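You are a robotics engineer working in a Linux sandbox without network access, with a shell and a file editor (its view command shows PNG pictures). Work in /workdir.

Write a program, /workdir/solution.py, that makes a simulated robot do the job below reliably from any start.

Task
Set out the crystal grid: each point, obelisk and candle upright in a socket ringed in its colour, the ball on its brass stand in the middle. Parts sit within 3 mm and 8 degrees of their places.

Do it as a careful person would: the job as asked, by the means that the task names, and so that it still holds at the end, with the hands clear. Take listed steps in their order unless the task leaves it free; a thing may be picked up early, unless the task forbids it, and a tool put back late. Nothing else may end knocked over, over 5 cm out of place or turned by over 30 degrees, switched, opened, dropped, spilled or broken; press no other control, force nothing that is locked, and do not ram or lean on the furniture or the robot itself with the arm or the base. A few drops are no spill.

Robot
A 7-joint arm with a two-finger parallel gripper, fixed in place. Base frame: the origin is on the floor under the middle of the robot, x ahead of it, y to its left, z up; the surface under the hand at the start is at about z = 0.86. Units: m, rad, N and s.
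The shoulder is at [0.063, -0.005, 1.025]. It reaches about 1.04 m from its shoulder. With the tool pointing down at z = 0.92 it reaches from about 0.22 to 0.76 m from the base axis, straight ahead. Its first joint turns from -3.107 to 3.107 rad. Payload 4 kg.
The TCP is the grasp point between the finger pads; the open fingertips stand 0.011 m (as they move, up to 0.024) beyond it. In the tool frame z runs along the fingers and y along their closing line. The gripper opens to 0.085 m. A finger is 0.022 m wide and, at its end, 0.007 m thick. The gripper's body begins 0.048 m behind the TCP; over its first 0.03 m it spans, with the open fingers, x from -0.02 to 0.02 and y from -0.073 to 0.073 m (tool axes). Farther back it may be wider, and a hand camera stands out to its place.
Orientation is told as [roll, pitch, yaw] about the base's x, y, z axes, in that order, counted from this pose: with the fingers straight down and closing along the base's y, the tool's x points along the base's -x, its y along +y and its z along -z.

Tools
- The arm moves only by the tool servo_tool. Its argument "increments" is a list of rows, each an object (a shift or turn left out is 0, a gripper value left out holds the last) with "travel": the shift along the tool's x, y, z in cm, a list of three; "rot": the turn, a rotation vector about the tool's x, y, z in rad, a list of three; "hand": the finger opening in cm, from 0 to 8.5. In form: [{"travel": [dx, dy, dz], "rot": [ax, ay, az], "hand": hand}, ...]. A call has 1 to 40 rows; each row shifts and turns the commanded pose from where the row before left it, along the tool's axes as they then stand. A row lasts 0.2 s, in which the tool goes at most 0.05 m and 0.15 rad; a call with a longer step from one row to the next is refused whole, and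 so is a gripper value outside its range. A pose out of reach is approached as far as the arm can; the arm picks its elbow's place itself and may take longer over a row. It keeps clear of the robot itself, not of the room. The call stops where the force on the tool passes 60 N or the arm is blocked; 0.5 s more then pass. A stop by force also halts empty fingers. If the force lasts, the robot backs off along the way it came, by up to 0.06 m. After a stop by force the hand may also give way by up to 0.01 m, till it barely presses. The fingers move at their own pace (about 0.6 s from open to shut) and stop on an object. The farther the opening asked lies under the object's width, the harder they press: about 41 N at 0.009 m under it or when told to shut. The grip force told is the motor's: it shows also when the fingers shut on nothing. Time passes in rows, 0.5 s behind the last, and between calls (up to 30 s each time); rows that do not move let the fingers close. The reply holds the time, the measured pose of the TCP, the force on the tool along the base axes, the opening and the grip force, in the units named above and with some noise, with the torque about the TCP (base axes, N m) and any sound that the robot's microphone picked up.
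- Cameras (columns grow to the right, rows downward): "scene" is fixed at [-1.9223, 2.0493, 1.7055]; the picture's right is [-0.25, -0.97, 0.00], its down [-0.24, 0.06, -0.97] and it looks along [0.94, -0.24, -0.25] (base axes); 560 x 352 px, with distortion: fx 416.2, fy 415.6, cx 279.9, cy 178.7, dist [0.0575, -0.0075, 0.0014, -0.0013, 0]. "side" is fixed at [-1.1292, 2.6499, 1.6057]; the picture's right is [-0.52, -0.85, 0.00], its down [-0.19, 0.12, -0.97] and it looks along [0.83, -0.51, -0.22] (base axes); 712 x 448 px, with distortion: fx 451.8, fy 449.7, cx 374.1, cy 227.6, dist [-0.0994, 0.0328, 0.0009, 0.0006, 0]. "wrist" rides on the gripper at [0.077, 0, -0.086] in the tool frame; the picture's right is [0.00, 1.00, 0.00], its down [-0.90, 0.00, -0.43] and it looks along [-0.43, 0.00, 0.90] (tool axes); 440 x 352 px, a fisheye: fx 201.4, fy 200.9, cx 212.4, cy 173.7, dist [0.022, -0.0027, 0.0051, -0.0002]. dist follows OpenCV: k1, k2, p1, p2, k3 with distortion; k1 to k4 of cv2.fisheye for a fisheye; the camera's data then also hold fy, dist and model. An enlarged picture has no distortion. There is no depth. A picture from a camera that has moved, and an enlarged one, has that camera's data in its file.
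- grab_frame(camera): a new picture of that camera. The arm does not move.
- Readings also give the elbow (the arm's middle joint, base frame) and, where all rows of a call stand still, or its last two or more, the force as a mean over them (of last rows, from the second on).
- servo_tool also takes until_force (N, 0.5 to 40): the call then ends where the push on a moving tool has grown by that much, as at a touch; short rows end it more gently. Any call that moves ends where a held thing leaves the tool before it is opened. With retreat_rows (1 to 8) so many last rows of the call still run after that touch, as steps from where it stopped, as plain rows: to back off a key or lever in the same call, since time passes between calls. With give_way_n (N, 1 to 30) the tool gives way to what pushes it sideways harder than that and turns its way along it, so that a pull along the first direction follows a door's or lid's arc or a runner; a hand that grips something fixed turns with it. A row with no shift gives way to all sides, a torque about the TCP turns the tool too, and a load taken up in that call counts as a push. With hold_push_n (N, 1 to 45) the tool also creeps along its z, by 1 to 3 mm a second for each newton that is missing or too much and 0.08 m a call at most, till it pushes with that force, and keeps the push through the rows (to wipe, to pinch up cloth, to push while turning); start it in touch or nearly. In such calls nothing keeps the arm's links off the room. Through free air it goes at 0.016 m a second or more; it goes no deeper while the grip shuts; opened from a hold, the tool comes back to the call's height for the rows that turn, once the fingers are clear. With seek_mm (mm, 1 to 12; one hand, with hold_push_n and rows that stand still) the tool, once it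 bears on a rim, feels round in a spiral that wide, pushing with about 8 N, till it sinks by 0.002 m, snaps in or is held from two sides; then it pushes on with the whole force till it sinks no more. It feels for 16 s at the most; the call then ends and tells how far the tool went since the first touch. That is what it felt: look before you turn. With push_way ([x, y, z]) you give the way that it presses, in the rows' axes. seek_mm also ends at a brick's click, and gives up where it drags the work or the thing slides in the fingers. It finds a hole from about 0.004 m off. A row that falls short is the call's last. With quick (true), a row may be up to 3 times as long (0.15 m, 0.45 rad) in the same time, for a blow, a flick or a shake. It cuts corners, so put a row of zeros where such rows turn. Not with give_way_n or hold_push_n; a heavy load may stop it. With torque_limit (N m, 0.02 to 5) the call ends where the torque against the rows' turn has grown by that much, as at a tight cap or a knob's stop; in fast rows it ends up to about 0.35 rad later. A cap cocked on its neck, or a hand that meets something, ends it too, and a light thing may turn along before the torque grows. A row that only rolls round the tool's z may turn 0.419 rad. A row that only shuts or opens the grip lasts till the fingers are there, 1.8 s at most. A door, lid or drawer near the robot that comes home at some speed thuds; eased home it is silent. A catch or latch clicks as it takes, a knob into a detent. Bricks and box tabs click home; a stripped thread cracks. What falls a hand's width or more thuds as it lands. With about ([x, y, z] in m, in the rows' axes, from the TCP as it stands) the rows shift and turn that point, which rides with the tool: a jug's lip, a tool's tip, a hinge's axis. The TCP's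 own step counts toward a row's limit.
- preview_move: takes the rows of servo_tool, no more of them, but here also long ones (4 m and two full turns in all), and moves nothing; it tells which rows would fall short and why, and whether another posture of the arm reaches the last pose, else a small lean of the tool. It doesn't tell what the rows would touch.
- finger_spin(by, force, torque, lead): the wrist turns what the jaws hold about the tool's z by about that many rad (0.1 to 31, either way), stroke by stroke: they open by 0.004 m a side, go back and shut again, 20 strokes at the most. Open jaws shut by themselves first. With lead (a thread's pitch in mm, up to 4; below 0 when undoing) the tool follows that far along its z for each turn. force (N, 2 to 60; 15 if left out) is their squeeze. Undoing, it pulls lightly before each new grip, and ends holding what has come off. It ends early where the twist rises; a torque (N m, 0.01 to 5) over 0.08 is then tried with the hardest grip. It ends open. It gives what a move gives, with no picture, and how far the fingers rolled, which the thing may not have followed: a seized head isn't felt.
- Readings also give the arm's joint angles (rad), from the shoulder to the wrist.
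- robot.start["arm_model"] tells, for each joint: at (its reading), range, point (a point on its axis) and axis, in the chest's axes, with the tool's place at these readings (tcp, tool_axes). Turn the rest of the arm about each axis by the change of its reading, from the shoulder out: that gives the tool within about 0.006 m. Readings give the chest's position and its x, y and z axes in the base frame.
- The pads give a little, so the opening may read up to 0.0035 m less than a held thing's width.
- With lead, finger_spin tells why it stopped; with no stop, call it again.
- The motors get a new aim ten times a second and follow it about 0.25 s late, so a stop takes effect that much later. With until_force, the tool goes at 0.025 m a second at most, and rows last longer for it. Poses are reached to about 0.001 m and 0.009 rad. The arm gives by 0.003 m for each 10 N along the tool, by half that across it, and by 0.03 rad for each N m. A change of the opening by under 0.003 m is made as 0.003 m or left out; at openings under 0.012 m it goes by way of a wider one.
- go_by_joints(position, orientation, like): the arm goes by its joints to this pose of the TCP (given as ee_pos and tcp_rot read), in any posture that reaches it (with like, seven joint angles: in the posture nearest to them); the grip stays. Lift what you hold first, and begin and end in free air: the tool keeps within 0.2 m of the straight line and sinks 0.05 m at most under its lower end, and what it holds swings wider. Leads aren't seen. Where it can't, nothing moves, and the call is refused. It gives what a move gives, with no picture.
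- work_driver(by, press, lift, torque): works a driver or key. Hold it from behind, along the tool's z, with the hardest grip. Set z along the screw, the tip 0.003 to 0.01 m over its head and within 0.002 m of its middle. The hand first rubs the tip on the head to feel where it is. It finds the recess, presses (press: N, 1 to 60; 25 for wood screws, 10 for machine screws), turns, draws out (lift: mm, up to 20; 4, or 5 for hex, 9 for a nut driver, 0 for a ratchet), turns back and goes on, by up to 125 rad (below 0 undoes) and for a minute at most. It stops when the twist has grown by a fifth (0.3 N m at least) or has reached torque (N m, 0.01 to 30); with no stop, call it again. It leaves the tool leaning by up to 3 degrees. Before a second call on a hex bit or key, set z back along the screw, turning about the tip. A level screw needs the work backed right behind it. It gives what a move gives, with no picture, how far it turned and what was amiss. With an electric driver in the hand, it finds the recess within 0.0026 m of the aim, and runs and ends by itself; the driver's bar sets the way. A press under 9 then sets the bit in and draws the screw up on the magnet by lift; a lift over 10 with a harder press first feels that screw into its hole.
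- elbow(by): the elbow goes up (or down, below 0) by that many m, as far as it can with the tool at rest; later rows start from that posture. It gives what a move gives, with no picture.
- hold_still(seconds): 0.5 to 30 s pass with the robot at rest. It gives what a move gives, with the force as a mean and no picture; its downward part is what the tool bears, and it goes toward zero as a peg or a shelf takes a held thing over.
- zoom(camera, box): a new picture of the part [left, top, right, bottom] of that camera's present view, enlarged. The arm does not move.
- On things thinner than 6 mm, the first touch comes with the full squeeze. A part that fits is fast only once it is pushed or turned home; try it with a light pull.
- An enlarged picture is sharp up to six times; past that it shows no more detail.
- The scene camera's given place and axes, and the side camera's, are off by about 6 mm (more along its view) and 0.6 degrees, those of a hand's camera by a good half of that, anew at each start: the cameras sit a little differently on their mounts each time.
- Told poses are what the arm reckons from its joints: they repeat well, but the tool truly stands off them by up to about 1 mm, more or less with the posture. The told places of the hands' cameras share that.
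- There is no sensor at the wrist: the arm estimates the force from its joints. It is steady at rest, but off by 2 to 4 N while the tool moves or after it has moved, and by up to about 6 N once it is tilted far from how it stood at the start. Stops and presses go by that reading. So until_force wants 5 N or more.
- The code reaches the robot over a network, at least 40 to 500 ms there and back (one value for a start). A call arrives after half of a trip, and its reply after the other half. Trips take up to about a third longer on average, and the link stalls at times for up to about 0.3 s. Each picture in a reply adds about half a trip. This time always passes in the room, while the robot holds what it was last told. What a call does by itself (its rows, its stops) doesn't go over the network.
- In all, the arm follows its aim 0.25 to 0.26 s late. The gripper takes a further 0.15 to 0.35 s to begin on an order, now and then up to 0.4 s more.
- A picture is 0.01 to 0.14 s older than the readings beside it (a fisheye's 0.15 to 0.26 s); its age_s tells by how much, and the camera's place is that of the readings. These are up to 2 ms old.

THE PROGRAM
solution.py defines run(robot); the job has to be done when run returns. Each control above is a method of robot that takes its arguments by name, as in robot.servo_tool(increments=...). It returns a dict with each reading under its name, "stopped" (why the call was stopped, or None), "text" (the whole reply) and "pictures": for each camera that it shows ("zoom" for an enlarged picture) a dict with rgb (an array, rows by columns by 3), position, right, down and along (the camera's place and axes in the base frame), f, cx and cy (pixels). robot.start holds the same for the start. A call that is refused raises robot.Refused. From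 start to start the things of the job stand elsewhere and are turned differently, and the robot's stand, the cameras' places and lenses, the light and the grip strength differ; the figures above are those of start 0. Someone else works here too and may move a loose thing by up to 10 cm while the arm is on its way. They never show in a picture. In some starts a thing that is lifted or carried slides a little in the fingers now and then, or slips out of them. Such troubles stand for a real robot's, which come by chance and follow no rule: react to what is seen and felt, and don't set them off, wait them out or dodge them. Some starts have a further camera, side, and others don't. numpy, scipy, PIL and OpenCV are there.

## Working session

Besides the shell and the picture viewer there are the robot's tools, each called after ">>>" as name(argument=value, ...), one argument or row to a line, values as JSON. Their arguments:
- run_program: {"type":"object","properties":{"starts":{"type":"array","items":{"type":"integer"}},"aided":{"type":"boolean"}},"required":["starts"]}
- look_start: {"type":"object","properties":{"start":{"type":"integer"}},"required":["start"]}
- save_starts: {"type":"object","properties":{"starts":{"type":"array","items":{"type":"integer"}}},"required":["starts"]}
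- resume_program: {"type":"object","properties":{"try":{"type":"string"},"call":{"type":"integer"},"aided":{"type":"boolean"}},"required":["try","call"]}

Start 0 reads:
time_s: 0.0
ee_pos: [0.3358, 0.1695, 1.1799]
tcp_rot: [-0.002, 0.002, -0.005]
wrist_force: [0.0, 0.0, 0.0]
ft_torque: [0.0, 0.0, 0.0]
opening: 0.0851
grip_force: 0.0
joint angles: [0.538, 0.031, -0.009, 1.4, 0.0, 1.712, 2.588]
elbow: [0.074, 0.0019, 1.445]
chest position: [-0.0001, -0.0001, 1.0247]
chest axes: [[1.0, 0.0004, 0.0], [-0.0004, 1.0, 0.0], [0.0, 0.0, 1.0]]
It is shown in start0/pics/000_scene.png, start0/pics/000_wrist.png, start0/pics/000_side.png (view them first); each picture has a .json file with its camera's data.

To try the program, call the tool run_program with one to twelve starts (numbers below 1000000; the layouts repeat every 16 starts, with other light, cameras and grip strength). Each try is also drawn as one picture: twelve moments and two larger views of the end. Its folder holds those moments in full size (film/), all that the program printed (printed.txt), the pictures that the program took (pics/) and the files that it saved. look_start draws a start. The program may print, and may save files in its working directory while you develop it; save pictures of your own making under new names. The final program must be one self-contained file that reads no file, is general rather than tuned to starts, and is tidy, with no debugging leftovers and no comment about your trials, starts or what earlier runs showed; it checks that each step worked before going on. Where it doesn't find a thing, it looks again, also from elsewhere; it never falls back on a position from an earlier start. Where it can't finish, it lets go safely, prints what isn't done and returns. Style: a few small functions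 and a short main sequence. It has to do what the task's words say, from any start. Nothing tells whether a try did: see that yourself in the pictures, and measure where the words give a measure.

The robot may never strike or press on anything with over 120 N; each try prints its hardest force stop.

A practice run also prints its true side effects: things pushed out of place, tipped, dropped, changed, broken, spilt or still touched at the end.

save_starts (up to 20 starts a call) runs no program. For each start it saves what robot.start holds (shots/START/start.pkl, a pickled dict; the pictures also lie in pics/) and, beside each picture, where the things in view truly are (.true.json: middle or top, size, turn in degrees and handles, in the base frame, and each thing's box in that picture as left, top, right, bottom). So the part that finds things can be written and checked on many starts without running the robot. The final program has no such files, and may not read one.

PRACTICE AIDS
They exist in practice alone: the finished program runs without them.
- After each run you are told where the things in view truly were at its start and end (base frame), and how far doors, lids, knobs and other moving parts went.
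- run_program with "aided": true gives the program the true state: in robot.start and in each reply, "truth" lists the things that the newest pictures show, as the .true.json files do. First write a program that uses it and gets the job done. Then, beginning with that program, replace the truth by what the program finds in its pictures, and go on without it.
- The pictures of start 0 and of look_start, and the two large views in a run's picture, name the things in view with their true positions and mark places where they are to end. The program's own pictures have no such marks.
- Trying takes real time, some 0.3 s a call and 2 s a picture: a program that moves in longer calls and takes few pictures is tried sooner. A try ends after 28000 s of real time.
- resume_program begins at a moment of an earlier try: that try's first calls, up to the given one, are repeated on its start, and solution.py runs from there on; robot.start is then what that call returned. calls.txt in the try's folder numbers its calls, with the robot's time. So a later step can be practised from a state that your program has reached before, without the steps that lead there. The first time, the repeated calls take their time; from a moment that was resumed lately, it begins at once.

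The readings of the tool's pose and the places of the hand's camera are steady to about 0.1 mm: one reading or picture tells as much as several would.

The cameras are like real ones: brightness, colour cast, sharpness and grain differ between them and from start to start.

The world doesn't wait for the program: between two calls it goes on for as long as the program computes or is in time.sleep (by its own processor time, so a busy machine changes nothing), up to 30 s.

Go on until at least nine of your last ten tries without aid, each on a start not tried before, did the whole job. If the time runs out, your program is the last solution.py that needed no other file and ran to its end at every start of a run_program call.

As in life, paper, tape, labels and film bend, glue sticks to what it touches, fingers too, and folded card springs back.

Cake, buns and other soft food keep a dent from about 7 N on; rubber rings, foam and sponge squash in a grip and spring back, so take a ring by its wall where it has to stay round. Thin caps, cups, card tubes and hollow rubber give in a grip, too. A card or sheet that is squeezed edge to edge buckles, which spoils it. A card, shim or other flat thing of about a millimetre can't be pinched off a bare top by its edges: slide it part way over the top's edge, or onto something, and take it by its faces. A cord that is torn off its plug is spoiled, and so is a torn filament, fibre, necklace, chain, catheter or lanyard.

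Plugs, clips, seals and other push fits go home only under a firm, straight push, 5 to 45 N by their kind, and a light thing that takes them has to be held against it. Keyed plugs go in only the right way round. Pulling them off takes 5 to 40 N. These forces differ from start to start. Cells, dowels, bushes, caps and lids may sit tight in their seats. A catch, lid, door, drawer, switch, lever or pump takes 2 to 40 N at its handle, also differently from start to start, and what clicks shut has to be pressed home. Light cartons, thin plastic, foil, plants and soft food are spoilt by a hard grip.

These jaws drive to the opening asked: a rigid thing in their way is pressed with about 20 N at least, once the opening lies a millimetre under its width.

```bash
cd /workdir && ls -laR . | head -50 && cat start0/pics/*.json && nproc && python3 -c "import cv2, scipy, numpy; print(cv2.__version__, scipy.__version__, numpy.__version__)"; python3 --version
```

```text
.:
total 16
drwxr-xr-x  4 agent agent 4096 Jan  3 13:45 .
drwxr-xr-x 22 root  root  4096 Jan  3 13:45 ..
drwxr-xr-x  2 agent agent 4096 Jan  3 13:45 pics
drwxr-xr-x  3 agent agent 4096 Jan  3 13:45 start0

./pics:
total 8
drwxr-xr-x 2 agent agent 4096 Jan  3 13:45 .
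drwxr-xr-x 4 agent agent 4096 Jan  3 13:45 ..

./start0:
total 12
drwxr-xr-x 3 agent agent 4096 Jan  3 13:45 .
drwxr-xr-x 4 agent agent 4096 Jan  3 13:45 ..
drwxr-xr-x 2 agent agent 4096 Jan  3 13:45 pics

./start0/pics:
total 1076
drwxr-xr-x 2 agent agent   4096 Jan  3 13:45 .
drwxr-xr-x 3 agent agent   4096 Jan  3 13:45 ..
-rw-r--r-- 1 agent agent    279 Jan  1  1970 000_scene.json
-rw-r--r-- 1 agent agent 332502 Jan  1  1970 000_scene.png
-rw-r--r-- 1 agent agent    278 Jan  1  1970 000_side.json
-rw-r--r-- 1 agent agent 480014 Jan  1  1970 000_side.png
-rw-r--r-- 1 agent agent    268 Jan  1  1970 000_wrist.json
-rw-r--r-- 1 agent agent 262087 Jan  1  1970 000_wrist.png
{"position": [-1.9223, 2.0493, 1.7055], "right": [-0.2505, -0.9681, 0.0], "down": [-0.2424, 0.0627, -0.9681], "along": [0.9373, -0.2425, -0.2504], "f": 416.2, "cx": 279.9, "cy": 178.7, "fy": 415.6, "dist": [0.0575, -0.0075, 0.0014, -0.0013, 0], "model": "radial", "age_s": 0.078}{"position": [-1.1292, 2.6499, 1.6057], "right": [-0.5229, -0.8524, 0.0], "down": [-0.1916, 0.1176, -0.9744], "along": [0.8306, -0.5095, -0.2248], "f": 451.8, "cx": 374.1, "cy": 227.6, "fy": 449.7, "dist": [-0.0994, 0.0328, 0.0009, 0.0006, 0], "model": "radial", "age_s": 0.105}{"position": [0.2592, 0.1711, 1.2659], "right": [0.006, 1.0, -0.0], "down": [0.9043, -0.0054, 0.4269], "along": [0.4269, -0.0025, -0.9043], "f": 201.4, "cx": 212.4, "cy": 173.7, "fy": 200.9, "dist": [0.022, -0.0027, 0.0051, -0.0002], "model": "fisheye", "age_s": 0.22}2
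4.12.0 1.16.1 2.3.5
Python 3.13.15
```

View /workdir/start0/pics/000_scene.png

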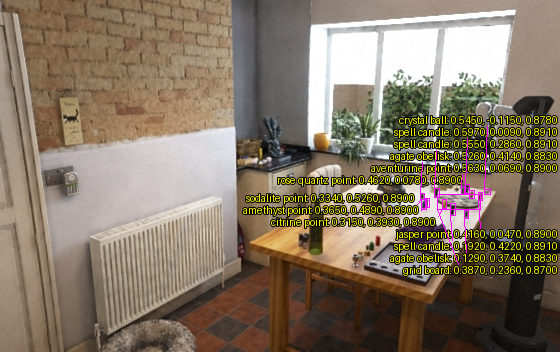

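View /workdir/start0/pics/000_wrist.png

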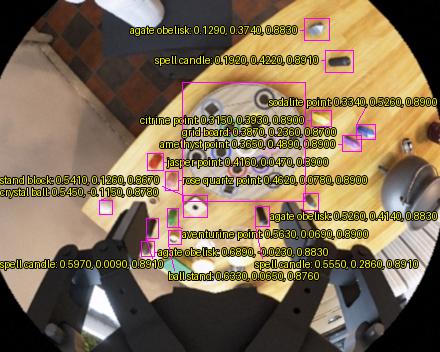

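View /workdir/start0/pics/000_side.png

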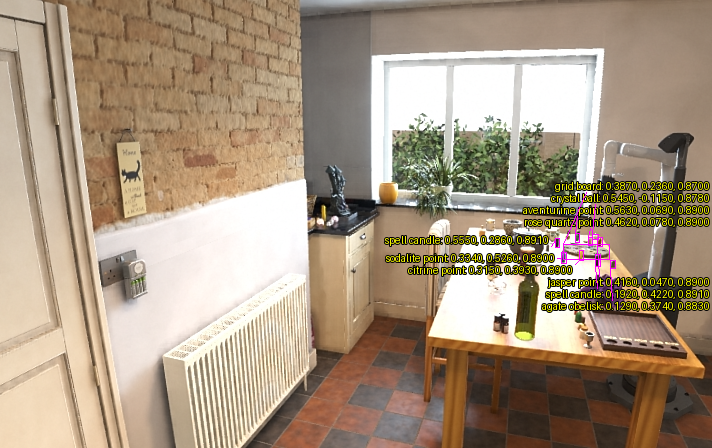

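>>> save_starts(
  starts=[0,1,2,3,4,5,6,7,8,9,10,11,12,13,14,15],
)

```text
shots/0: start.pkl, pics/000_scene.true.json, pics/000_wrist.true.json, pics/000_side.true.json
shots/1: start.pkl, pics/000_scene.true.json, pics/000_wrist.true.json, pics/000_side.true.json
shots/2: start.pkl, pics/000_scene.true.json, pics/000_wrist.true.json, pics/000_side.true.json
shots/3: start.pkl, pics/000_scene.true.json, pics/000_wrist.true.json, pics/000_side.true.json
shots/4: start.pkl, pics/000_scene.true.json, pics/000_wrist.true.json, pics/000_side.true.json
shots/5: start.pkl, pics/000_scene.true.json, pics/000_wrist.true.json, pics/000_side.true.json
shots/6: start.pkl, pics/000_scene.true.json, pics/000_wrist.true.json, pics/000_side.true.json
shots/7: start.pkl, pics/000_scene.true.json, pics/000_wrist.true.json, pics/000_side.true.json
shots/8: start.pkl, pics/000_scene.true.json, pics/000_wrist.true.json, pics/000_side.true.json
shots/9: start.pkl, pics/000_scene.true.json, pics/000_wrist.true.json, pics/000_side.true.json
shots/10: start.pkl, pics/000_scene.true.json, pics/000_wrist.true.json, pics/000_side.true.json
shots/11: start.pkl, pics/000_scene.true.json, pics/000_wrist.true.json, pics/000_side.true.json
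shots/12: start.pkl, pics/000_scene.true.json, pics/000_wrist.true.json, pics/000_side.true.json
shots/13: start.pkl, pics/000_scene.true.json, pics/000_wrist.true.json, pics/000_side.true.json
shots/14: start.pkl, pics/000_scene.true.json, pics/000_wrist.true.json, pics/000_side.true.json
shots/15: start.pkl, pics/000_scene.true.json, pics/000_wrist.true.json, pics/000_side.true.json
```

```bash
cd /workdir && ls -R shots/0; cat shots/0/pics/000_wrist.true.json; echo; python3 -c "
import pickle
d=pickle.load(open('shots/0/start.pkl','rb'))
for k,v in d.items():
    if k=='pictures':
        for c,p in v.items(): print(c,{a:(b if a!='rgb' else b.shape) for a,b in p.items()})
    else: print(k,v)
"
```

```text
shots/0:
pics
start.pkl

shots/0/pics:
000_scene.json
000_scene.png
000_scene.true.json
000_side.json
000_side.png
000_side.true.json
000_wrist.json
000_wrist.png
000_wrist.true.json
{"time_s": 0.0, "things": [{"name": "amethyst point", "centre": [0.365, 0.489, 0.89], "size": [0.02, 0.023, 0.06], "yaw": -30.0, "tilt": 0, "foot_top_z": [0.86, 0.92], "box": [342, 135, 361, 151]}, {"name": "rose quartz point", "centre": [0.462, 0.078, 0.89], "size": [0.02, 0.023, 0.06], "yaw": 34.0, "tilt": 0, "foot_top_z": [0.86, 0.92], "box": [165, 171, 178, 190]}, {"name": "citrine point", "centre": [0.315, 0.393, 0.89], "size": [0.02, 0.023, 0.06], "yaw": -89.0, "tilt": 0, "foot_top_z": [0.86, 0.92], "box": [311, 110, 331, 126]}, {"name": "aventurine point", "centre": [0.563, 0.069, 0.89], "size": [0.02, 0.023, 0.06], "yaw": 96.0, "tilt": 0, "foot_top_z": [0.86, 0.92], "box": [167, 208, 178, 227]}, {"name": "sodalite point", "centre": [0.334, 0.526, 0.89], "size": [0.02, 0.023, 0.06], "yaw": 66.0, "tilt": 0, "foot_top_z": [0.86, 0.92], "box": [356, 124, 375, 139]}, {"name": "jasper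 point", "centre": [0.416, 0.047, 0.89], "size": [0.02, 0.023, 0.06], "yaw": 62.0, "tilt": 0, "foot_top_z": [0.86, 0.92], "box": [147, 153, 163, 170]}, {"name": "agate obelisk", "centre": [0.689, -0.023, 0.883], "size": [0.02, 0.02, 0.046], "yaw": -155.0, "tilt": 0, "foot_top_z": [0.86, 0.906], "box": [141, 241, 154, 256]}, {"name": "spell candle", "centre": [0.192, 0.422, 0.891], "size": [0.02, 0.02, 0.063], "yaw": 50.0, "tilt": 0, "foot_top_z": [0.86, 0.923], "box": [325, 50, 353, 72]}, {"name": "agate obelisk", "centre": [0.526, 0.414, 0.883], "size": [0.02, 0.02, 0.046], "yaw": -141.0, "tilt": 0, "foot_top_z": [0.86, 0.906], "box": [303, 193, 318, 210]}, {"name": "spell candle", "centre": [0.555, 0.286, 0.891], "size": [0.02, 0.02, 0.063], "yaw": -49.0, "tilt": 0, "foot_top_z": [0.86, 0.923], "box": [255, 206, 269, 226]}, {"name": "agate obelisk", "centre": [0.129, 0.374, 0.883], "size": [0.02, 0.02, 0.046], "yaw": 49.0, "tilt": 0, "foot_top_z": [0.86, 0.906], "box": [304, 18, 329, 40]}, {"name": "spell candle", "centre": [0.597, 0.009, 0.891], "size": [0.02, 0.02, 0.063], "yaw": 58.0, "tilt": 0, "foot_top_z": [0.86, 0.923], "box": [146, 218, 158, 238]}, {"name": "ball stand", "centre": [0.633, 0.065, 0.876], "size": [0.028, 0.028, 0.033], "yaw": -59.0, "tilt": 0, "foot_top_z": [0.86, 0.893], "box": [168, 230, 181, 244]}, {"name": "crystal ball", "centre": [0.545, -0.115, 0.878], "size": [0.036, 0.036, 0.036], "yaw": 126.0, "tilt": 0, "foot_top_z": [0.86, 0.896], "box": [99, 200, 112, 214]}, {"name": "grid board", "centre": [0.387, 0.236, 0.87], "size": [0.258, 0.258, 0.02], "yaw": -48.0, "tilt": 0, "foot_top_z": [0.86, 0.88], "box": [182, 82, 305, 201]}, {"name": "stand block", "centre": [0.541, 0.126, 0.867], "size": [0.044, 0.044, 0.014], "yaw": -48.0, "tilt": 0,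 "foot_top_z": [0.86, 0.874], "box": [183, 195, 207, 217]}]}
stopped None
text time_s: 0.0
ee_pos: [0.3358, 0.1695, 1.1799]
tcp_rot: [-0.002, 0.002, -0.005]
wrist_force: [0.0, 0.0, 0.0]
ft_torque: [0.0, 0.0, 0.0]
opening: 0.0851
grip_force: 0.0
joint angles: [0.538, 0.031, -0.009, 1.4, 0.0, 1.712, 2.588]
elbow: [0.074, 0.0019, 1.445]
chest position: [-0.0001, -0.0001, 1.0247]
chest axes: [[1.0, 0.0004, 0.0], [-0.0004, 1.0, 0.0], [0.0, 0.0, 1.0]]
time_s 0.0
ee_pos [0.3358, 0.1695, 1.1799]
tcp_rot [-0.002, 0.002, -0.005]
wrist_force [0.0, 0.0, 0.0]
ft_torque [0.0, 0.0, 0.0]
opening 0.0851
grip_force 0.0
joint angles [0.538, 0.031, -0.009, 1.4, 0.0, 1.712, 2.588]
elbow [0.074, 0.0019, 1.445]
chest position [-0.0001, -0.0001, 1.0247]
chest axes [[1.0, 0.0004, 0.0], [-0.0004, 1.0, 0.0], [0.0, 0.0, 1.0]]
scene {'position': array([-1.9223,  2.0493,  1.7055]), 'right': array([-0.2505, -0.9681,  0.    ]), 'down': array([-0.2424,  0.0627, -0.9681]), 'along': array([ 0.9373, -0.2425, -0.2504]), 'f': 416.2, 'cx': 279.9, 'cy': 178.7, 'fy': 415.6, 'dist': array([ 0.0575, -0.0075,  0.0014, -0.0013,  0.    ]), 'model': 'radial', 'age_s': 0.078, 'rgb': (352, 560, 3)}
wrist {'position': array([0.2592, 0.1711, 1.2659]), 'right': array([ 0.006,  1.   , -0.   ]), 'down': array([ 0.9043, -0.0054,  0.4269]), 'along': array([ 0.4269, -0.0025, -0.9043]), 'f': 201.4, 'cx': 212.4, 'cy': 173.7, 'fy': 200.9, 'dist': array([ 0.022 , -0.0027,  0.0051, -0.0002]), 'model': 'fisheye', 'age_s': 0.22, 'rgb': (352, 440, 3)}
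side {'position': array([-1.1292,  2.6499,  1.6057]), 'right': array([-0.5229, -0.8524,  0.    ]), 'down': array([-0.1916,  0.1176, -0.9744]), 'along': array([ 0.8306, -0.5095, -0.2248]), 'f': 451.8, 'cx': 374.1, 'cy': 227.6, 'fy': 449.7, 'dist': array([-0.0994,  0.0328,  0.0009,  0.0006,  0.    ]), 'model': 'radial', 'age_s': 0.105, 'rgb': (448, 712, 3)}
arm_model {'at': [0.53809, 0.03124, -0.00908, 1.39906, 0.0007, 1.71287, 2.58902], 'range': [[-3.05433, 3.05433], [-2.19911, 2.19911], [-3.05433, 3.05433], [0.03491, 2.53073], [-3.05433, 3.05433], [-2.04204, 2.04204], [-3.05433, 3.05433]], 'point': [[0.06, 0.0, -0.1284], [0.0628, -0.0046, 0.0], [0.0717, -0.0067, 0.2103], [0.074, 0.0021, 0.4206], [0.247, 0.1149, 0.4497], [0.3364, 0.1696, 0.4646], [0.3361, 0.1696, 0.2971]], 'axis': [[0.0, 0.0, 1.0], [-0.5125, 0.8587, 0.0], [-0.0269, -0.016, -0.9995], [-0.5202, 0.854, 0.0003], [-0.8457, -0.515, -0.14], [-0.5201, 0.8541, -0.0004], [0.0012, 0.0012, 1.0]], 'slides': [False, False, False, False, False, False, False], 'tcp': [0.336, 0.1694, 0.1551], 'tool_axes': [[-1.0, 0.0056, 0.0012], [0.0056, 1.0, -0.0012], [-0.0012, -0.0012, -1.0]]}
```

```bash
cd /workdir && cat > dump.py <<'E'
import pickle,json,sys
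for s in map(int,sys.argv[1:]):
    d=pickle.load(open(f'shots/{s}/start.pkl','rb'))
    th={}
    import glob
    for f in glob.glob(f'shots/{s}/pics/*.true.json'):
        for t in json.load(open(f))['things']:
            th[(t['name'],tuple(t['centre']))]=t
    print('== start',s,d['ee_pos'],d['tcp_rot'],list(d['pictures']), d['pictures']['wrist']['f'], d['joint angles'], d['chest position'])
    for k in sorted(th):
        t=th[k]; print('   ',t['name'],t['centre'],t['size'],t['yaw'],t['tilt'],t['foot_top_z'], {a:b for a,b in t.items() if a not in ('name','centre','size','yaw','tilt','foot_top_z','box')} or '')
E
python3 dump.py 0 1 2 3 4 5 6 7 8 9 10 11 12 13 14 15
```

```text
== start 0 [0.3358, 0.1695, 1.1799] [-0.002, 0.002, -0.005] ['scene', 'wrist', 'side'] 201.4 [0.538, 0.031, -0.009, 1.4, 0.0, 1.712, 2.588] [-0.0001, -0.0001, 1.0247]
    agate obelisk [0.129, 0.374, 0.883] [0.02, 0.02, 0.046] 49.0 0 [0.86, 0.906] 
    agate obelisk [0.526, 0.414, 0.883] [0.02, 0.02, 0.046] -141.0 0 [0.86, 0.906] 
    agate obelisk [0.689, -0.023, 0.883] [0.02, 0.02, 0.046] -155.0 0 [0.86, 0.906] 
    amethyst point [0.365, 0.489, 0.89] [0.02, 0.023, 0.06] -30.0 0 [0.86, 0.92] 
    aventurine point [0.563, 0.069, 0.89] [0.02, 0.023, 0.06] 96.0 0 [0.86, 0.92] 
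    ball stand [0.633, 0.065, 0.876] [0.028, 0.028, 0.033] -59.0 0 [0.86, 0.893] 
    citrine point [0.315, 0.393, 0.89] [0.02, 0.023, 0.06] -89.0 0 [0.86, 0.92] 
    crystal ball [0.545, -0.115, 0.878] [0.036, 0.036, 0.036] 126.0 0 [0.86, 0.896] 
    grid board [0.387, 0.236, 0.87] [0.258, 0.258, 0.02] -48.0 0 [0.86, 0.88] 
    jasper point [0.416, 0.047, 0.89] [0.02, 0.023, 0.06] 62.0 0 [0.86, 0.92] 
    rose quartz point [0.462, 0.078, 0.89] [0.02, 0.023, 0.06] 34.0 0 [0.86, 0.92] 
    sodalite point [0.334, 0.526, 0.89] [0.02, 0.023, 0.06] 66.0 0 [0.86, 0.92] 
    spell candle [0.192, 0.422, 0.891] [0.02, 0.02, 0.063] 50.0 0 [0.86, 0.923] 
    spell candle [0.555, 0.286, 0.891] [0.02, 0.02, 0.063] -49.0 0 [0.86, 0.923] 
    spell candle [0.597, 0.009, 0.891] [0.02, 0.02, 0.063] 58.0 0 [0.86, 0.923] 
    stand block [0.541, 0.126, 0.867] [0.044, 0.044, 0.014] -48.0 0 [0.86, 0.874] 
== start 1 [0.4571, -0.0488, 1.1272] [0.0, 0.0, -0.002] ['scene', 'wrist', 'side'] 201.4 [0.81, 0.562, 1.669, 1.396, -0.571, 1.77, -2.393] [-0.0, -0.0, 1.0248]
    agate obelisk [0.535, 0.216, 0.883] [0.02, 0.02, 0.046] -127.0 0 [0.86, 0.906] 
    agate obelisk [0.666, -0.13, 0.883] [0.02, 0.02, 0.046] -106.0 0 [0.86, 0.906] 
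    agate obelisk [0.699, 0.209, 0.883] [0.02, 0.02, 0.046] 151.0 0 [0.86, 0.906] 
    amethyst point [0.77, 0.164, 0.89] [0.02, 0.023, 0.06] 3.0 0 [0.86, 0.92] 
    aventurine point [0.555, -0.301, 0.89] [0.02, 0.023, 0.06] -108.0 0 [0.86, 0.92] 
    ball stand [0.789, -0.018, 0.876] [0.028, 0.028, 0.033] 58.0 0 [0.86, 0.893] 
    citrine point [0.587, 0.222, 0.89] [0.02, 0.023, 0.06] -180.0 0 [0.86, 0.92] 
    crystal ball [0.49, -0.311, 0.878] [0.036, 0.036, 0.036] -178.0 0 [0.86, 0.896] 
    grid board [0.563, 0.043, 0.87] [0.258, 0.258, 0.02] -89.0 0 [0.86, 0.88] 
    jasper point [0.566, -0.371, 0.89] [0.02, 0.023, 0.06] 41.0 0 [0.86, 0.92] 
    rose quartz point [0.627, -0.283, 0.89] [0.02, 0.023, 0.06] -101.0 0 [0.86, 0.92] 
    sodalite point [0.472, 0.279, 0.89] [0.02, 0.023, 0.06] 28.0 0 [0.86, 0.92] 
    spell candle [0.474, -0.184, 0.891] [0.02, 0.02, 0.063] -73.0 0 [0.86, 0.923] 
    spell candle [0.477, 0.37, 0.891] [0.02, 0.02, 0.063] 37.0 0 [0.86, 0.923] 
    spell candle [0.523, -0.164, 0.891] [0.02, 0.02, 0.063] -120.0 0 [0.86, 0.923] 
    stand block [0.608, -0.141, 0.867] [0.044, 0.044, 0.014] -89.0 0 [0.86, 0.874] 
== start 2 [0.2535, 0.2774, 1.1256] [0.0, 0.0, 0.0] ['scene', 'wrist', 'side'] 201.4 [0.942, 0.059, -0.016, 1.543, 0.002, 1.541, 2.182] [0.0002, -0.0001, 1.0247]
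    agate obelisk [0.532, -0.061, 0.883] [0.02, 0.02, 0.046] 79.0 0 [0.86, 0.906] 
    agate obelisk [0.555, 0.461, 0.883] [0.02, 0.02, 0.046] 82.0 0 [0.86, 0.906] 
    agate obelisk [0.626, 0.625, 0.883] [0.02, 0.02, 0.046] 50.0 0 [0.86, 0.906] 
    amethyst point [0.362, 0.63, 0.89] [0.02, 0.023, 0.06] -136.0 0 [0.86, 0.92] 
    aventurine point [0.456, -0.033, 0.89] [0.02, 0.023, 0.06] -33.0 0 [0.86, 0.92] 
    ball stand [0.622, -0.032, 0.876] [0.028, 0.028, 0.033] -54.0 0 [0.86, 0.893] 
    citrine point [0.456, 0.484, 0.89] [0.02, 0.023, 0.06] -133.0 0 [0.86, 0.92] 
    crystal ball [0.441, 0.074, 0.878] [0.036, 0.036, 0.036] 59.0 0 [0.86, 0.896] 
    grid board [0.522, 0.278, 0.87] [0.258, 0.258, 0.02] -82.0 0 [0.86, 0.88] 
    jasper point [0.563, 0.047, 0.89] [0.02, 0.023, 0.06] -83.0 0 [0.86, 0.92] 
    rose quartz point [0.495, 0.091, 0.89] [0.02, 0.023, 0.06] 158.0 0 [0.86, 0.92] 
    sodalite point [0.551, 0.52, 0.89] [0.02, 0.023, 0.06] -21.0 0 [0.86, 0.92] 
    spell candle [0.466, -0.088, 0.891] [0.02, 0.02, 0.063] -126.0 0 [0.86, 0.923] 
    spell candle [0.506, 0.459, 0.891] [0.02, 0.02, 0.063] 56.0 0 [0.86, 0.923] 
    spell candle [0.572, -0.133, 0.891] [0.02, 0.02, 0.063] -173.0 0 [0.86, 0.923] 
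== start 3 [0.3755, 0.0255, 1.2073] [0.0, -0.002, 0.0] ['scene', 'wrist', 'side'] 201.4 [2.007, -0.449, 1.232, 1.344, 0.452, 1.92, 2.498] [0.0003, 0.0001, 1.0249]
    agate obelisk [0.515, -0.22, 0.883] [0.02, 0.02, 0.046] 4.0 0 [0.86, 0.906] 
    agate obelisk [0.593, 0.225, 0.883] [0.02, 0.02, 0.046] 23.0 0 [0.86, 0.906] 
    agate obelisk [0.743, 0.044, 0.883] [0.02, 0.02, 0.046] 137.0 0 [0.86, 0.906] 
    amethyst point [0.529, 0.31, 0.89] [0.02, 0.023, 0.06] 158.0 0 [0.86, 0.92] 
    aventurine point [0.46, -0.345, 0.89] [0.02, 0.023, 0.06] -15.0 0 [0.86, 0.92] 
    citrine point [0.55, 0.182, 0.89] [0.02, 0.023, 0.06] -169.0 0 [0.86, 0.92] 
    crystal ball [0.429, -0.284, 0.878] [0.036, 0.036, 0.036] -111.0 0 [0.86, 0.896] 
    grid board [0.559, -0.011, 0.87] [0.258, 0.258, 0.02] -95.0 0 [0.86, 0.88] 
    jasper point [0.608, -0.319, 0.89] [0.02, 0.023, 0.06] -76.0 0 [0.86, 0.92] 
    rose quartz point [0.411, -0.353, 0.89] [0.02, 0.023, 0.06] -92.0 0 [0.86, 0.92] 
    sodalite point [0.636, 0.186, 0.89] [0.02, 0.023, 0.06] -71.0 0 [0.86, 0.92] 
    spell candle [0.504, -0.173, 0.891] [0.02, 0.02, 0.063] -102.0 0 [0.86, 0.923] 
    spell candle [0.562, -0.262, 0.891] [0.02, 0.02, 0.063] 176.0 0 [0.86, 0.923] 
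    spell candle [0.6, 0.146, 0.891] [0.02, 0.02, 0.063] -143.0 0 [0.86, 0.923] 
== start 4 [0.3199, 0.3096, 1.1175] [0.0, 0.0, 0.0] ['scene', 'wrist', 'side'] 201.4 [0.974, 0.213, 0.136, 1.386, -0.028, 1.543, 2.302] [0.0001, -0.0, 1.0247]
    agate obelisk [0.498, -0.041, 0.883] [0.02, 0.02, 0.046] -6.0 0 [0.86, 0.906] 
    agate obelisk [0.647, 0.384, 0.883] [0.02, 0.02, 0.046] 128.0 0 [0.86, 0.906] 
    agate obelisk [0.741, 0.31, 0.883] [0.02, 0.02, 0.046] 54.0 0 [0.86, 0.906] 
    amethyst point [0.494, 0.382, 0.89] [0.02, 0.023, 0.06] 180.0 0 [0.86, 0.92] 
    aventurine point [0.599, -0.232, 0.89] [0.02, 0.023, 0.06] -96.0 0 [0.86, 0.92] 
    ball stand [0.56, -0.118, 0.876] [0.028, 0.028, 0.033] 170.0 0 [0.86, 0.893] 
    citrine point [0.55, 0.382, 0.89] [0.02, 0.023, 0.06] 175.0 0 [0.86, 0.92] 
    crystal ball [0.647, -0.124, 0.878] [0.036, 0.036, 0.036] -149.0 0 [0.86, 0.896] 
    grid board [0.576, 0.161, 0.87] [0.258, 0.258, 0.02] -85.0 0 [0.86, 0.88] 
    jasper point [0.556, -0.037, 0.89] [0.02, 0.023, 0.06] 47.0 0 [0.86, 0.92] 
    rose quartz point [0.667, -0.221, 0.89] [0.02, 0.023, 0.06] -16.0 0 [0.86, 0.92] 
    sodalite point [0.533, 0.455, 0.89] [0.02, 0.023, 0.06] -125.0 0 [0.86, 0.92] 
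    spell candle [0.492, -0.14, 0.891] [0.02, 0.02, 0.063] 17.0 0 [0.86, 0.923] 
    spell candle [0.598, 0.431, 0.891] [0.02, 0.02, 0.063] -178.0 0 [0.86, 0.923] 
    spell candle [0.798, 0.082, 0.891] [0.02, 0.02, 0.063] 112.0 0 [0.86, 0.923] 
== start 5 [0.3457, 0.1477, 1.1377] [0.0, 0.002, -0.002] ['scene', 'wrist', 'side'] 201.4 [0.262, 0.024, -0.216, 1.541, 0.003, 1.578, 2.662] [0.0, 0.0, 1.0249]
    agate obelisk [0.513, 0.406, 0.883] [0.02, 0.02, 0.046] -112.0 0 [0.86, 0.906] 
    agate obelisk [0.569, 0.474, 0.883] [0.02, 0.02, 0.046] 77.0 0 [0.86, 0.906] 
    agate obelisk [0.591, -0.112, 0.883] [0.02, 0.02, 0.046] 103.0 0 [0.86, 0.906] 
    aventurine point [0.523, 0.001, 0.89] [0.02, 0.023, 0.06] -135.0 0 [0.86, 0.92] 
    ball stand [0.584, 0.014, 0.876] [0.028, 0.028, 0.033] -160.0 0 [0.86, 0.893] 
    citrine point [0.61, 0.436, 0.89] [0.02, 0.023, 0.06] 99.0 0 [0.86, 0.92] 
    crystal ball [0.671, -0.212, 0.878] [0.036, 0.036, 0.036] -134.0 0 [0.86, 0.896] 
    grid board [0.618, 0.205, 0.87] [0.258, 0.258, 0.02] -89.0 0 [0.86, 0.88] 
    jasper point [0.501, -0.066, 0.89] [0.02, 0.023, 0.06] 115.0 0 [0.86, 0.92] 
    rose quartz point [0.682, -0.054, 0.89] [0.02, 0.023, 0.06] 15.0 0 [0.86, 0.92] 
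    sodalite point [0.663, 0.432, 0.89] [0.02, 0.023, 0.06] -113.0 0 [0.86, 0.92] 
    spell candle [0.535, 0.587, 0.891] [0.02, 0.02, 0.063] -155.0 0 [0.86, 0.923] 
    spell candle [0.608, -0.215, 0.891] [0.02, 0.02, 0.063] 7.0 0 [0.86, 0.923] 
    spell candle [0.608, -0.158, 0.891] [0.02, 0.02, 0.063] -180.0 0 [0.86, 0.923] 
    stand block [0.66, 0.02, 0.867] [0.044, 0.044, 0.014] -89.0 0 [0.86, 0.874] 
== start 6 [0.3205, -0.1966, 1.2036] [0.0, 0.002, 0.002] ['scene', 'wrist', 'side'] 201.4 [-0.223, 0.038, 0.457, 1.318, -0.017, 1.791, -2.464] [-0.0001, 0.0, 1.0248]
    agate obelisk [0.436, 0.392, 0.883] [0.02, 0.02, 0.046] 70.0 0 [0.86, 0.906] 
    agate obelisk [0.593, 0.352, 0.883] [0.02, 0.02, 0.046] 39.0 0 [0.86, 0.906] 
    agate obelisk [0.628, -0.297, 0.883] [0.02, 0.02, 0.046] -21.0 0 [0.86, 0.906] 
    amethyst point [0.642, 0.325, 0.89] [0.02, 0.023, 0.06] -153.0 0 [0.86, 0.92] 
    aventurine point [0.702, -0.3, 0.89] [0.02, 0.023, 0.06] -48.0 0 [0.86, 0.92] 
    ball stand [0.65, -0.148, 0.876] [0.028, 0.028, 0.033] 44.0 0 [0.86, 0.893] 
    citrine point [0.764, 0.183, 0.89] [0.02, 0.023, 0.06] 180.0 0 [0.86, 0.92] 
    cork ring [0.576, -0.16, 0.864] [0.03, 0.03, 0.008] -84.0 0 [0.86, 0.868] 
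    crystal ball [0.532, -0.095, 0.878] [0.036, 0.036, 0.036] -51.0 0 [0.86, 0.896] 
    jasper point [0.528, -0.296, 0.89] [0.02, 0.023, 0.06] 88.0 0 [0.86, 0.92] 
    rose quartz point [0.676, -0.225, 0.89] [0.02, 0.023, 0.06] 50.0 0 [0.86, 0.92] 
    sodalite point [0.458, 0.291, 0.89] [0.02, 0.023, 0.06] -177.0 0 [0.86, 0.92] 
    spell candle [0.487, -0.216, 0.891] [0.02, 0.02, 0.063] -109.0 0 [0.86, 0.923] 
    spell candle [0.588, -0.235, 0.891] [0.02, 0.02, 0.063] 139.0 0 [0.86, 0.923] 
    spell candle [0.782, 0.236, 0.891] [0.02, 0.02, 0.063] -103.0 0 [0.86, 0.923] 
== start 7 [0.3217, 0.1939, 1.1962] [0.0, 0.0, 0.0] ['scene', 'wrist', 'side'] 201.4 [0.625, 0.042, -0.01, 1.335, 0.0, 1.765, 2.508] [0.0002, 0.0001, 1.0246]
    agate obelisk [0.441, -0.096, 0.883] [0.02, 0.02, 0.046] -93.0 0 [0.86, 0.906] 
    agate obelisk [0.551, 0.383, 0.883] [0.02, 0.02, 0.046] -176.0 0 [0.86, 0.906] 
    agate obelisk [0.762, 0.279, 0.883] [0.02, 0.02, 0.046] -56.0 0 [0.86, 0.906] 
    amethyst point [0.617, 0.347, 0.89] [0.02, 0.023, 0.06] 87.0 0 [0.86, 0.92] 
    aventurine point [0.634, -0.324, 0.89] [0.02, 0.023, 0.06] -89.0 0 [0.86, 0.92] 
    ball stand [0.556, -0.072, 0.874] [0.028, 0.028, 0.033] -82.0 89 [0.854, 0.893] 
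    citrine point [0.633, 0.415, 0.89] [0.02, 0.023, 0.06] 166.0 0 [0.86, 0.92] 
    crystal ball [0.632, -0.225, 0.878] [0.036, 0.036, 0.036] 53.0 0 [0.86, 0.896] 
    grid board [0.592, 0.109, 0.87] [0.258, 0.258, 0.02] -93.0 0 [0.86, 0.88] 
    jasper point [0.539, -0.252, 0.89] [0.02, 0.023, 0.06] -71.0 0 [0.86, 0.92] 
    rose quartz point [0.511, -0.048, 0.89] [0.02, 0.023, 0.06] 96.0 0 [0.86, 0.92] 
    sodalite point [0.577, 0.452, 0.89] [0.02, 0.023, 0.06] -8.0 0 [0.86, 0.92] 
    spell candle [0.58, -0.166, 0.891] [0.02, 0.02, 0.063] 47.0 0 [0.86, 0.923] 
    spell candle [0.675, -0.091, 0.891] [0.02, 0.02, 0.063] 165.0 0 [0.86, 0.923] 
    spell candle [0.696, 0.332, 0.891] [0.02, 0.02, 0.063] -63.0 0 [0.86, 0.923] 
== start 8 [0.4401, -0.1342, 1.1356] [0.0, -0.002, -0.002] ['scene', 'wrist', 'side'] 201.4 [0.066, 0.22, 0.541, 1.346, -0.113, 1.604, -2.683] [-0.0001, -0.0, 1.0247]
    agate obelisk [0.528, 0.213, 0.883] [0.02, 0.02, 0.046] -9.0 0 [0.86, 0.906] 
    agate obelisk [0.604, -0.329, 0.883] [0.02, 0.02, 0.046] 3.0 0 [0.86, 0.906] 
    agate obelisk [0.623, 0.224, 0.883] [0.02, 0.02, 0.046] -48.0 0 [0.86, 0.906] 
    amethyst point [0.637, 0.303, 0.89] [0.02, 0.023, 0.06] 26.0 0 [0.86, 0.92] 
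    aventurine point [0.658, -0.209, 0.89] [0.02, 0.023, 0.06] 144.0 0 [0.86, 0.92] 
    ball stand [0.591, -0.203, 0.876] [0.028, 0.028, 0.033] -51.0 0 [0.86, 0.893] 
    citrine point [0.706, 0.368, 0.89] [0.02, 0.023, 0.06] 43.0 0 [0.86, 0.92] 
    cork ring [0.546, -0.213, 0.864] [0.03, 0.03, 0.008] -89.0 0 [0.86, 0.868] 
    crystal ball [0.546, -0.342, 0.878] [0.036, 0.036, 0.036] -47.0 0 [0.86, 0.896] 
    jasper point [0.468, -0.21, 0.89] [0.02, 0.023, 0.06] 112.0 0 [0.86, 0.92] 
    rose quartz point [0.755, -0.041, 0.89] [0.02, 0.023, 0.06] 141.0 0 [0.86, 0.92] 
    sodalite point [0.687, 0.217, 0.89] [0.02, 0.023, 0.06] -6.0 0 [0.86, 0.92] 
    spell candle [0.472, -0.158, 0.891] [0.02, 0.02, 0.063] 23.0 0 [0.86, 0.923] 
    spell candle [0.532, -0.128, 0.891] [0.02, 0.02, 0.063] 136.0 0 [0.86, 0.923] 
    spell candle [0.576, 0.27, 0.891] [0.02, 0.02, 0.063] 63.0 0 [0.86, 0.923] 
    stand block [0.625, -0.143, 0.867] [0.044, 0.044, 0.014] -89.0 0 [0.86, 0.874] 
== start 9 [0.4509, -0.0879, 1.1027] [0.002, -0.002, -0.005] ['scene', 'wrist', 'side'] 201.4 [0.225, 0.22, 0.585, 1.456, -0.124, 1.501, -2.791] [-0.0001, 0.0002, 1.025]
    agate obelisk [0.6, 0.226, 0.883] [0.02, 0.02, 0.046] 102.0 0 [0.86, 0.906] 
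    agate obelisk [0.692, 0.281, 0.883] [0.02, 0.02, 0.046] -88.0 0 [0.86, 0.906] 
    agate obelisk [0.792, -0.035, 0.883] [0.02, 0.02, 0.046] -24.0 0 [0.86, 0.906] 
    amethyst point [0.514, 0.348, 0.89] [0.02, 0.023, 0.06] -166.0 0 [0.86, 0.92] 
    aventurine point [0.536, -0.248, 0.89] [0.02, 0.023, 0.06] 165.0 0 [0.86, 0.92] 
    ball stand [0.454, -0.163, 0.876] [0.028, 0.028, 0.033] 137.0 0 [0.86, 0.893] 
    citrine point [0.514, 0.244, 0.89] [0.02, 0.023, 0.06] 106.0 0 [0.86, 0.92] 
    cork ring [0.54, -0.189, 0.864] [0.03, 0.03, 0.008] -93.0 0 [0.86, 0.868] 
    crystal ball [0.486, -0.249, 0.878] [0.036, 0.036, 0.036] 10.0 0 [0.86, 0.896] 
    jasper point [0.445, -0.32, 0.89] [0.02, 0.023, 0.06] -130.0 0 [0.86, 0.92] 
    rose quartz point [0.547, -0.359, 0.89] [0.02, 0.023, 0.06] 157.0 0 [0.86, 0.92] 
    sodalite point [0.612, 0.313, 0.89] [0.02, 0.023, 0.06] -53.0 0 [0.86, 0.92] 
    spell candle [0.576, -0.292, 0.891] [0.02, 0.02, 0.063] 69.0 0 [0.86, 0.923] 
    spell candle [0.582, -0.212, 0.891] [0.02, 0.02, 0.063] 172.0 0 [0.86, 0.923] 
    spell candle [0.67, 0.355, 0.891] [0.02, 0.02, 0.063] 159.0 0 [0.86, 0.923] 
    stand block [0.624, -0.123, 0.867] [0.044, 0.044, 0.014] -93.0 0 [0.86, 0.874] 
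== start 10 [0.3721, -0.05, 1.1443] [-0.002, 0.0, 0.004] ['scene', 'wrist', 'side'] 201.4 [1.824, -0.621, 1.127, 1.566, 0.574, 1.829, 2.525] [0.0001, 0.0, 1.0248]
    agate obelisk [0.505, 0.319, 0.883] [0.02, 0.02, 0.046] -64.0 0 [0.86, 0.906] 
    agate obelisk [0.565, 0.393, 0.883] [0.02, 0.02, 0.046] 11.0 0 [0.86, 0.906] 
    agate obelisk [0.569, -0.118, 0.883] [0.02, 0.02, 0.046] -81.0 0 [0.86, 0.906] 
    amethyst point [0.632, 0.416, 0.89] [0.02, 0.023, 0.06] -30.0 0 [0.86, 0.92] 
    aventurine point [0.65, -0.284, 0.89] [0.02, 0.023, 0.06] -48.0 0 [0.86, 0.92] 
    ball stand [0.633, -0.093, 0.876] [0.028, 0.028, 0.033] -23.0 0 [0.86, 0.893] 
    citrine point [0.66, 0.281, 0.89] [0.02, 0.023, 0.06] -77.0 0 [0.86, 0.92] 
    cork ring [0.63, -0.17, 0.864] [0.03, 0.03, 0.008] -87.0 0 [0.86, 0.868] 
    crystal ball [0.749, -0.201, 0.878] [0.036, 0.036, 0.036] -26.0 0 [0.86, 0.896] 
    grid board [0.656, 0.086, 0.87] [0.258, 0.258, 0.02] -87.0 0 [0.86, 0.88] 
    jasper point [0.613, -0.338, 0.89] [0.02, 0.023, 0.06] 103.0 0 [0.86, 0.92] 
    rose quartz point [0.768, -0.123, 0.89] [0.02, 0.023, 0.06] 134.0 0 [0.86, 0.92] 
    sodalite point [0.607, 0.321, 0.89] [0.02, 0.023, 0.06] -139.0 0 [0.86, 0.92] 
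    spell candle [0.571, -0.162, 0.891] [0.02, 0.02, 0.063] -160.0 0 [0.86, 0.923] 
    spell candle [0.584, -0.289, 0.891] [0.02, 0.02, 0.063] 142.0 0 [0.86, 0.923] 
    spell candle [0.813, 0.186, 0.891] [0.02, 0.02, 0.063] -167.0 0 [0.86, 0.923] 
== start 11 [0.3847, 0.2518, 1.123] [0.0, 0.0, 0.0] ['scene', 'wrist', 'side'] 201.4 [0.606, 0.234, -0.07, 1.344, 0.016, 1.566, 2.468] [-0.0001, 0.0001, 1.0248]
    agate obelisk [0.491, 0.387, 0.883] [0.02, 0.02, 0.046] 12.0 0 [0.86, 0.906] 
    agate obelisk [0.526, -0.336, 0.883] [0.02, 0.02, 0.046] 129.0 0 [0.86, 0.906] 
    agate obelisk [0.706, 0.304, 0.883] [0.02, 0.02, 0.046] 19.0 0 [0.86, 0.906] 
    amethyst point [0.642, 0.406, 0.89] [0.02, 0.023, 0.06] 0.0 0 [0.86, 0.92] 
    aventurine point [0.682, -0.287, 0.89] [0.02, 0.023, 0.06] 90.0 0 [0.86, 0.92] 
    ball stand [0.504, -0.12, 0.876] [0.028, 0.028, 0.033] -103.0 0 [0.86, 0.893] 
    citrine point [0.604, 0.36, 0.89] [0.02, 0.023, 0.06] -80.0 0 [0.86, 0.92] 
    crystal ball [0.542, -0.24, 0.878] [0.036, 0.036, 0.036] -140.0 0 [0.86, 0.896] 
    grid board [0.62, 0.078, 0.87] [0.258, 0.258, 0.02] -85.0 0 [0.86, 0.88] 
    jasper point [0.588, -0.34, 0.89] [0.02, 0.023, 0.06] -169.0 0 [0.86, 0.92] 
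    rose quartz point [0.666, -0.214, 0.89] [0.02, 0.023, 0.06] -136.0 0 [0.86, 0.92] 
    sodalite point [0.492, 0.33, 0.89] [0.02, 0.023, 0.06] 122.0 0 [0.86, 0.92] 
    spell candle [0.566, 0.308, 0.891] [0.02, 0.02, 0.063] 38.0 0 [0.86, 0.923] 
    spell candle [0.567, -0.111, 0.891] [0.02, 0.02, 0.063] 24.0 0 [0.86, 0.923] 
    spell candle [0.737, -0.106, 0.891] [0.02, 0.02, 0.063] 178.0 0 [0.86, 0.923] 
== start 12 [0.1629, -0.3391, 1.1655] [0.0, 0.0, 0.002] ['scene', 'wrist', 'side'] 201.4 [-0.942, 0.094, 0.387, 1.382, -0.037, 1.672, -1.817] [-0.0001, -0.0001, 1.0248]
    agate obelisk [0.213, -0.433, 0.883] [0.02, 0.02, 0.046] 149.0 0 [0.86, 0.906] 
    agate obelisk [0.446, -0.133, 0.883] [0.02, 0.02, 0.046] -156.0 0 [0.86, 0.906] 
    agate obelisk [0.481, -0.229, 0.883] [0.02, 0.02, 0.046] -9.0 0 [0.86, 0.906] 
    amethyst point [0.658, -0.207, 0.89] [0.02, 0.023, 0.06] 142.0 0 [0.86, 0.92] 
    aventurine point [0.217, -0.487, 0.89] [0.02, 0.023, 0.06] 59.0 0 [0.86, 0.92] 
    ball stand [0.264, -0.6, 0.876] [0.028, 0.028, 0.033] 175.0 0 [0.86, 0.893] 
    citrine point [0.59, -0.412, 0.89] [0.02, 0.023, 0.06] -73.0 0 [0.86, 0.92] 
    cork ring [0.164, -0.519, 0.864] [0.03, 0.03, 0.008] -133.0 0 [0.86, 0.868] 
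    crystal ball [0.077, -0.531, 0.878] [0.036, 0.036, 0.036] 4.0 0 [0.86, 0.896] 
    grid board [0.368, -0.36, 0.87] [0.258, 0.258, 0.02] -133.0 0 [0.86, 0.88] 
    jasper point [0.175, -0.621, 0.89] [0.02, 0.023, 0.06] 124.0 0 [0.86, 0.92] 
    rose quartz point [0.227, -0.648, 0.89] [0.02, 0.023, 0.06] -105.0 0 [0.86, 0.92] 
    sodalite point [0.527, -0.15, 0.89] [0.02, 0.023, 0.06] -20.0 0 [0.86, 0.92] 
    spell candle [0.01, -0.565, 0.891] [0.02, 0.02, 0.063] -45.0 0 [0.86, 0.923] 
    spell candle [0.197, -0.573, 0.891] [0.02, 0.02, 0.063] -132.0 0 [0.86, 0.923] 
    spell candle [0.618, -0.097, 0.891] [0.02, 0.02, 0.063] -86.0 0 [0.86, 0.923] 
== start 13 [0.417, -0.195, 1.1276] [-0.003, 0.0, 0.002] ['scene', 'wrist', 'side'] 201.4 [-0.11, 0.229, 0.52, 1.36, -0.11, 1.581, -2.522] [0.0, 0.0001, 1.0248]
    agate obelisk [0.466, -0.243, 0.883] [0.02, 0.02, 0.046] 177.0 0 [0.86, 0.906] 
    agate obelisk [0.537, 0.259, 0.883] [0.02, 0.02, 0.046] -115.0 0 [0.86, 0.906] 
    agate obelisk [0.567, 0.304, 0.883] [0.02, 0.02, 0.046] 101.0 0 [0.86, 0.906] 
    amethyst point [0.547, 0.207, 0.89] [0.02, 0.023, 0.06] 145.0 0 [0.86, 0.92] 
    aventurine point [0.436, -0.383, 0.89] [0.02, 0.023, 0.06] 34.0 0 [0.86, 0.92] 
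    ball stand [0.474, -0.202, 0.876] [0.028, 0.028, 0.033] -12.0 0 [0.86, 0.893] 
    citrine point [0.483, 0.375, 0.89] [0.02, 0.023, 0.06] 141.0 0 [0.86, 0.92] 
    cork ring [0.528, -0.263, 0.864] [0.03, 0.03, 0.008] -93.0 0 [0.86, 0.868] 
    crystal ball [0.583, -0.26, 0.878] [0.036, 0.036, 0.036] -160.0 0 [0.86, 0.896] 
    jasper point [0.755, -0.051, 0.89] [0.02, 0.023, 0.06] 139.0 0 [0.86, 0.92] 
    rose quartz point [0.564, -0.344, 0.89] [0.02, 0.023, 0.06] 10.0 0 [0.86, 0.92] 
    sodalite point [0.493, 0.18, 0.89] [0.02, 0.023, 0.06] 66.0 0 [0.86, 0.92] 
    spell candle [0.465, -0.296, 0.891] [0.02, 0.02, 0.063] 2.0 0 [0.86, 0.923] 
    spell candle [0.525, -0.202, 0.891] [0.02, 0.02, 0.063] 67.0 0 [0.86, 0.923] 
    spell candle [0.712, 0.235, 0.891] [0.02, 0.02, 0.063] 146.0 0 [0.86, 0.923] 
    stand block [0.612, -0.197, 0.867] [0.044, 0.044, 0.014] -93.0 0 [0.86, 0.874] 
== start 14 [0.3751, 0.0349, 1.164] [0.0, 0.0, -0.005] ['scene', 'wrist', 'side'] 201.4 [1.951, -0.431, 1.251, 1.501, 0.417, 1.768, 2.492] [-0.0, -0.0001, 1.0247]
    agate obelisk [0.409, 0.4, 0.883] [0.02, 0.02, 0.046] 17.0 0 [0.86, 0.906] 
    agate obelisk [0.483, -0.167, 0.883] [0.02, 0.02, 0.046] -166.0 0 [0.86, 0.906] 
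    agate obelisk [0.623, 0.571, 0.883] [0.02, 0.02, 0.046] -65.0 0 [0.86, 0.906] 
    amethyst point [0.51, 0.514, 0.89] [0.02, 0.023, 0.06] 5.0 0 [0.86, 0.92] 
    aventurine point [0.595, -0.011, 0.89] [0.02, 0.023, 0.06] -21.0 0 [0.86, 0.92] 
    ball stand [0.552, -0.07, 0.876] [0.028, 0.028, 0.033] -6.0 0 [0.86, 0.893] 
    citrine point [0.466, 0.546, 0.89] [0.02, 0.023, 0.06] -43.0 0 [0.86, 0.92] 
    cork ring [0.542, -0.016, 0.864] [0.03, 0.03, 0.008] -82.0 0 [0.86, 0.868] 
    crystal ball [0.641, -0.121, 0.878] [0.036, 0.036, 0.036] 10.0 0 [0.86, 0.896] 
    jasper point [0.589, -0.126, 0.89] [0.02, 0.023, 0.06] 5.0 0 [0.86, 0.92] 
    rose quartz point [0.546, 0.037, 0.89] [0.02, 0.023, 0.06] -173.0 0 [0.86, 0.92] 
    sodalite point [0.454, 0.478, 0.89] [0.02, 0.023, 0.06] 34.0 0 [0.86, 0.92] 
    spell candle [0.453, 0.431, 0.891] [0.02, 0.02, 0.063] -50.0 0 [0.86, 0.923] 
    spell candle [0.456, 0.028, 0.891] [0.02, 0.02, 0.063] -34.0 0 [0.86, 0.923] 
    spell candle [0.763, 0.172, 0.891] [0.02, 0.02, 0.063] 166.0 0 [0.86, 0.923] 
    stand block [0.612, 0.064, 0.867] [0.044, 0.044, 0.014] -82.0 0 [0.86, 0.874] 
== start 15 [0.3333, 0.1747, 1.1761] [0.0, 0.0, 0.0] ['scene', 'wrist', 'side'] 201.4 [0.379, 0.037, -0.195, 1.407, 0.007, 1.7, 2.567] [-0.0, 0.0, 1.0247]
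    agate obelisk [0.503, -0.19, 0.883] [0.02, 0.02, 0.046] -110.0 0 [0.86, 0.906] 
    agate obelisk [0.673, 0.216, 0.883] [0.02, 0.02, 0.046] -44.0 0 [0.86, 0.906] 
    agate obelisk [0.713, 0.259, 0.883] [0.02, 0.02, 0.046] 172.0 0 [0.86, 0.906] 
    amethyst point [0.538, 0.219, 0.89] [0.02, 0.023, 0.06] 180.0 0 [0.86, 0.92] 
    aventurine point [0.546, -0.131, 0.89] [0.02, 0.023, 0.06] 29.0 0 [0.86, 0.92] 
    ball stand [0.569, -0.266, 0.876] [0.028, 0.028, 0.033] 72.0 0 [0.86, 0.893] 
    citrine point [0.668, 0.285, 0.89] [0.02, 0.023, 0.06] 96.0 0 [0.86, 0.92] 
    crystal ball [0.654, -0.318, 0.878] [0.036, 0.036, 0.036] -117.0 0 [0.86, 0.896] 
    jasper point [0.674, -0.238, 0.89] [0.02, 0.023, 0.06] 49.0 0 [0.86, 0.92] 
    rose quartz point [0.731, -0.206, 0.89] [0.02, 0.023, 0.06] -158.0 0 [0.86, 0.92] 
    sodalite point [0.676, 0.36, 0.89] [0.02, 0.023, 0.06] -71.0 0 [0.86, 0.92] 
    spell candle [0.52, -0.241, 0.891] [0.02, 0.02, 0.063] -128.0 0 [0.86, 0.923] 
    spell candle [0.575, 0.386, 0.891] [0.02, 0.02, 0.063] 159.0 0 [0.86, 0.923] 
    spell candle [0.598, -0.36, 0.891] [0.02, 0.02, 0.063] -7.0 0 [0.86, 0.923] 
```

```bash
cd /workdir && mkdir -p v && python3 -c "
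import pickle,numpy as np,cv2
for g in range(4):
    ims=[]
    for s in range(4*g,4*g+4):
        d=pickle.load(open(f'shots/{s}/start.pkl','rb'))
        im=d['pictures']['wrist']['rgb']
        print(im.shape)
        ims.append(cv2.resize(im,(880,704),interpolation=cv2.INTER_CUBIC))
    cv2.imwrite(f'v/w{g}.png',np.vstack([np.hstack(ims[:2]),np.hstack(ims[2:])])[...,::-1])
"
```

```text
(352, 440, 3)
(352, 440, 3)
(352, 440, 3)
(352, 440, 3)
(352, 440, 3)
(352, 440, 3)
(352, 440, 3)
(352, 440, 3)
(352, 440, 3)
(352, 440, 3)
(352, 440, 3)
(352, 440, 3)
(352, 440, 3)
(352, 440, 3)
(352, 440, 3)
(352, 440, 3)
```

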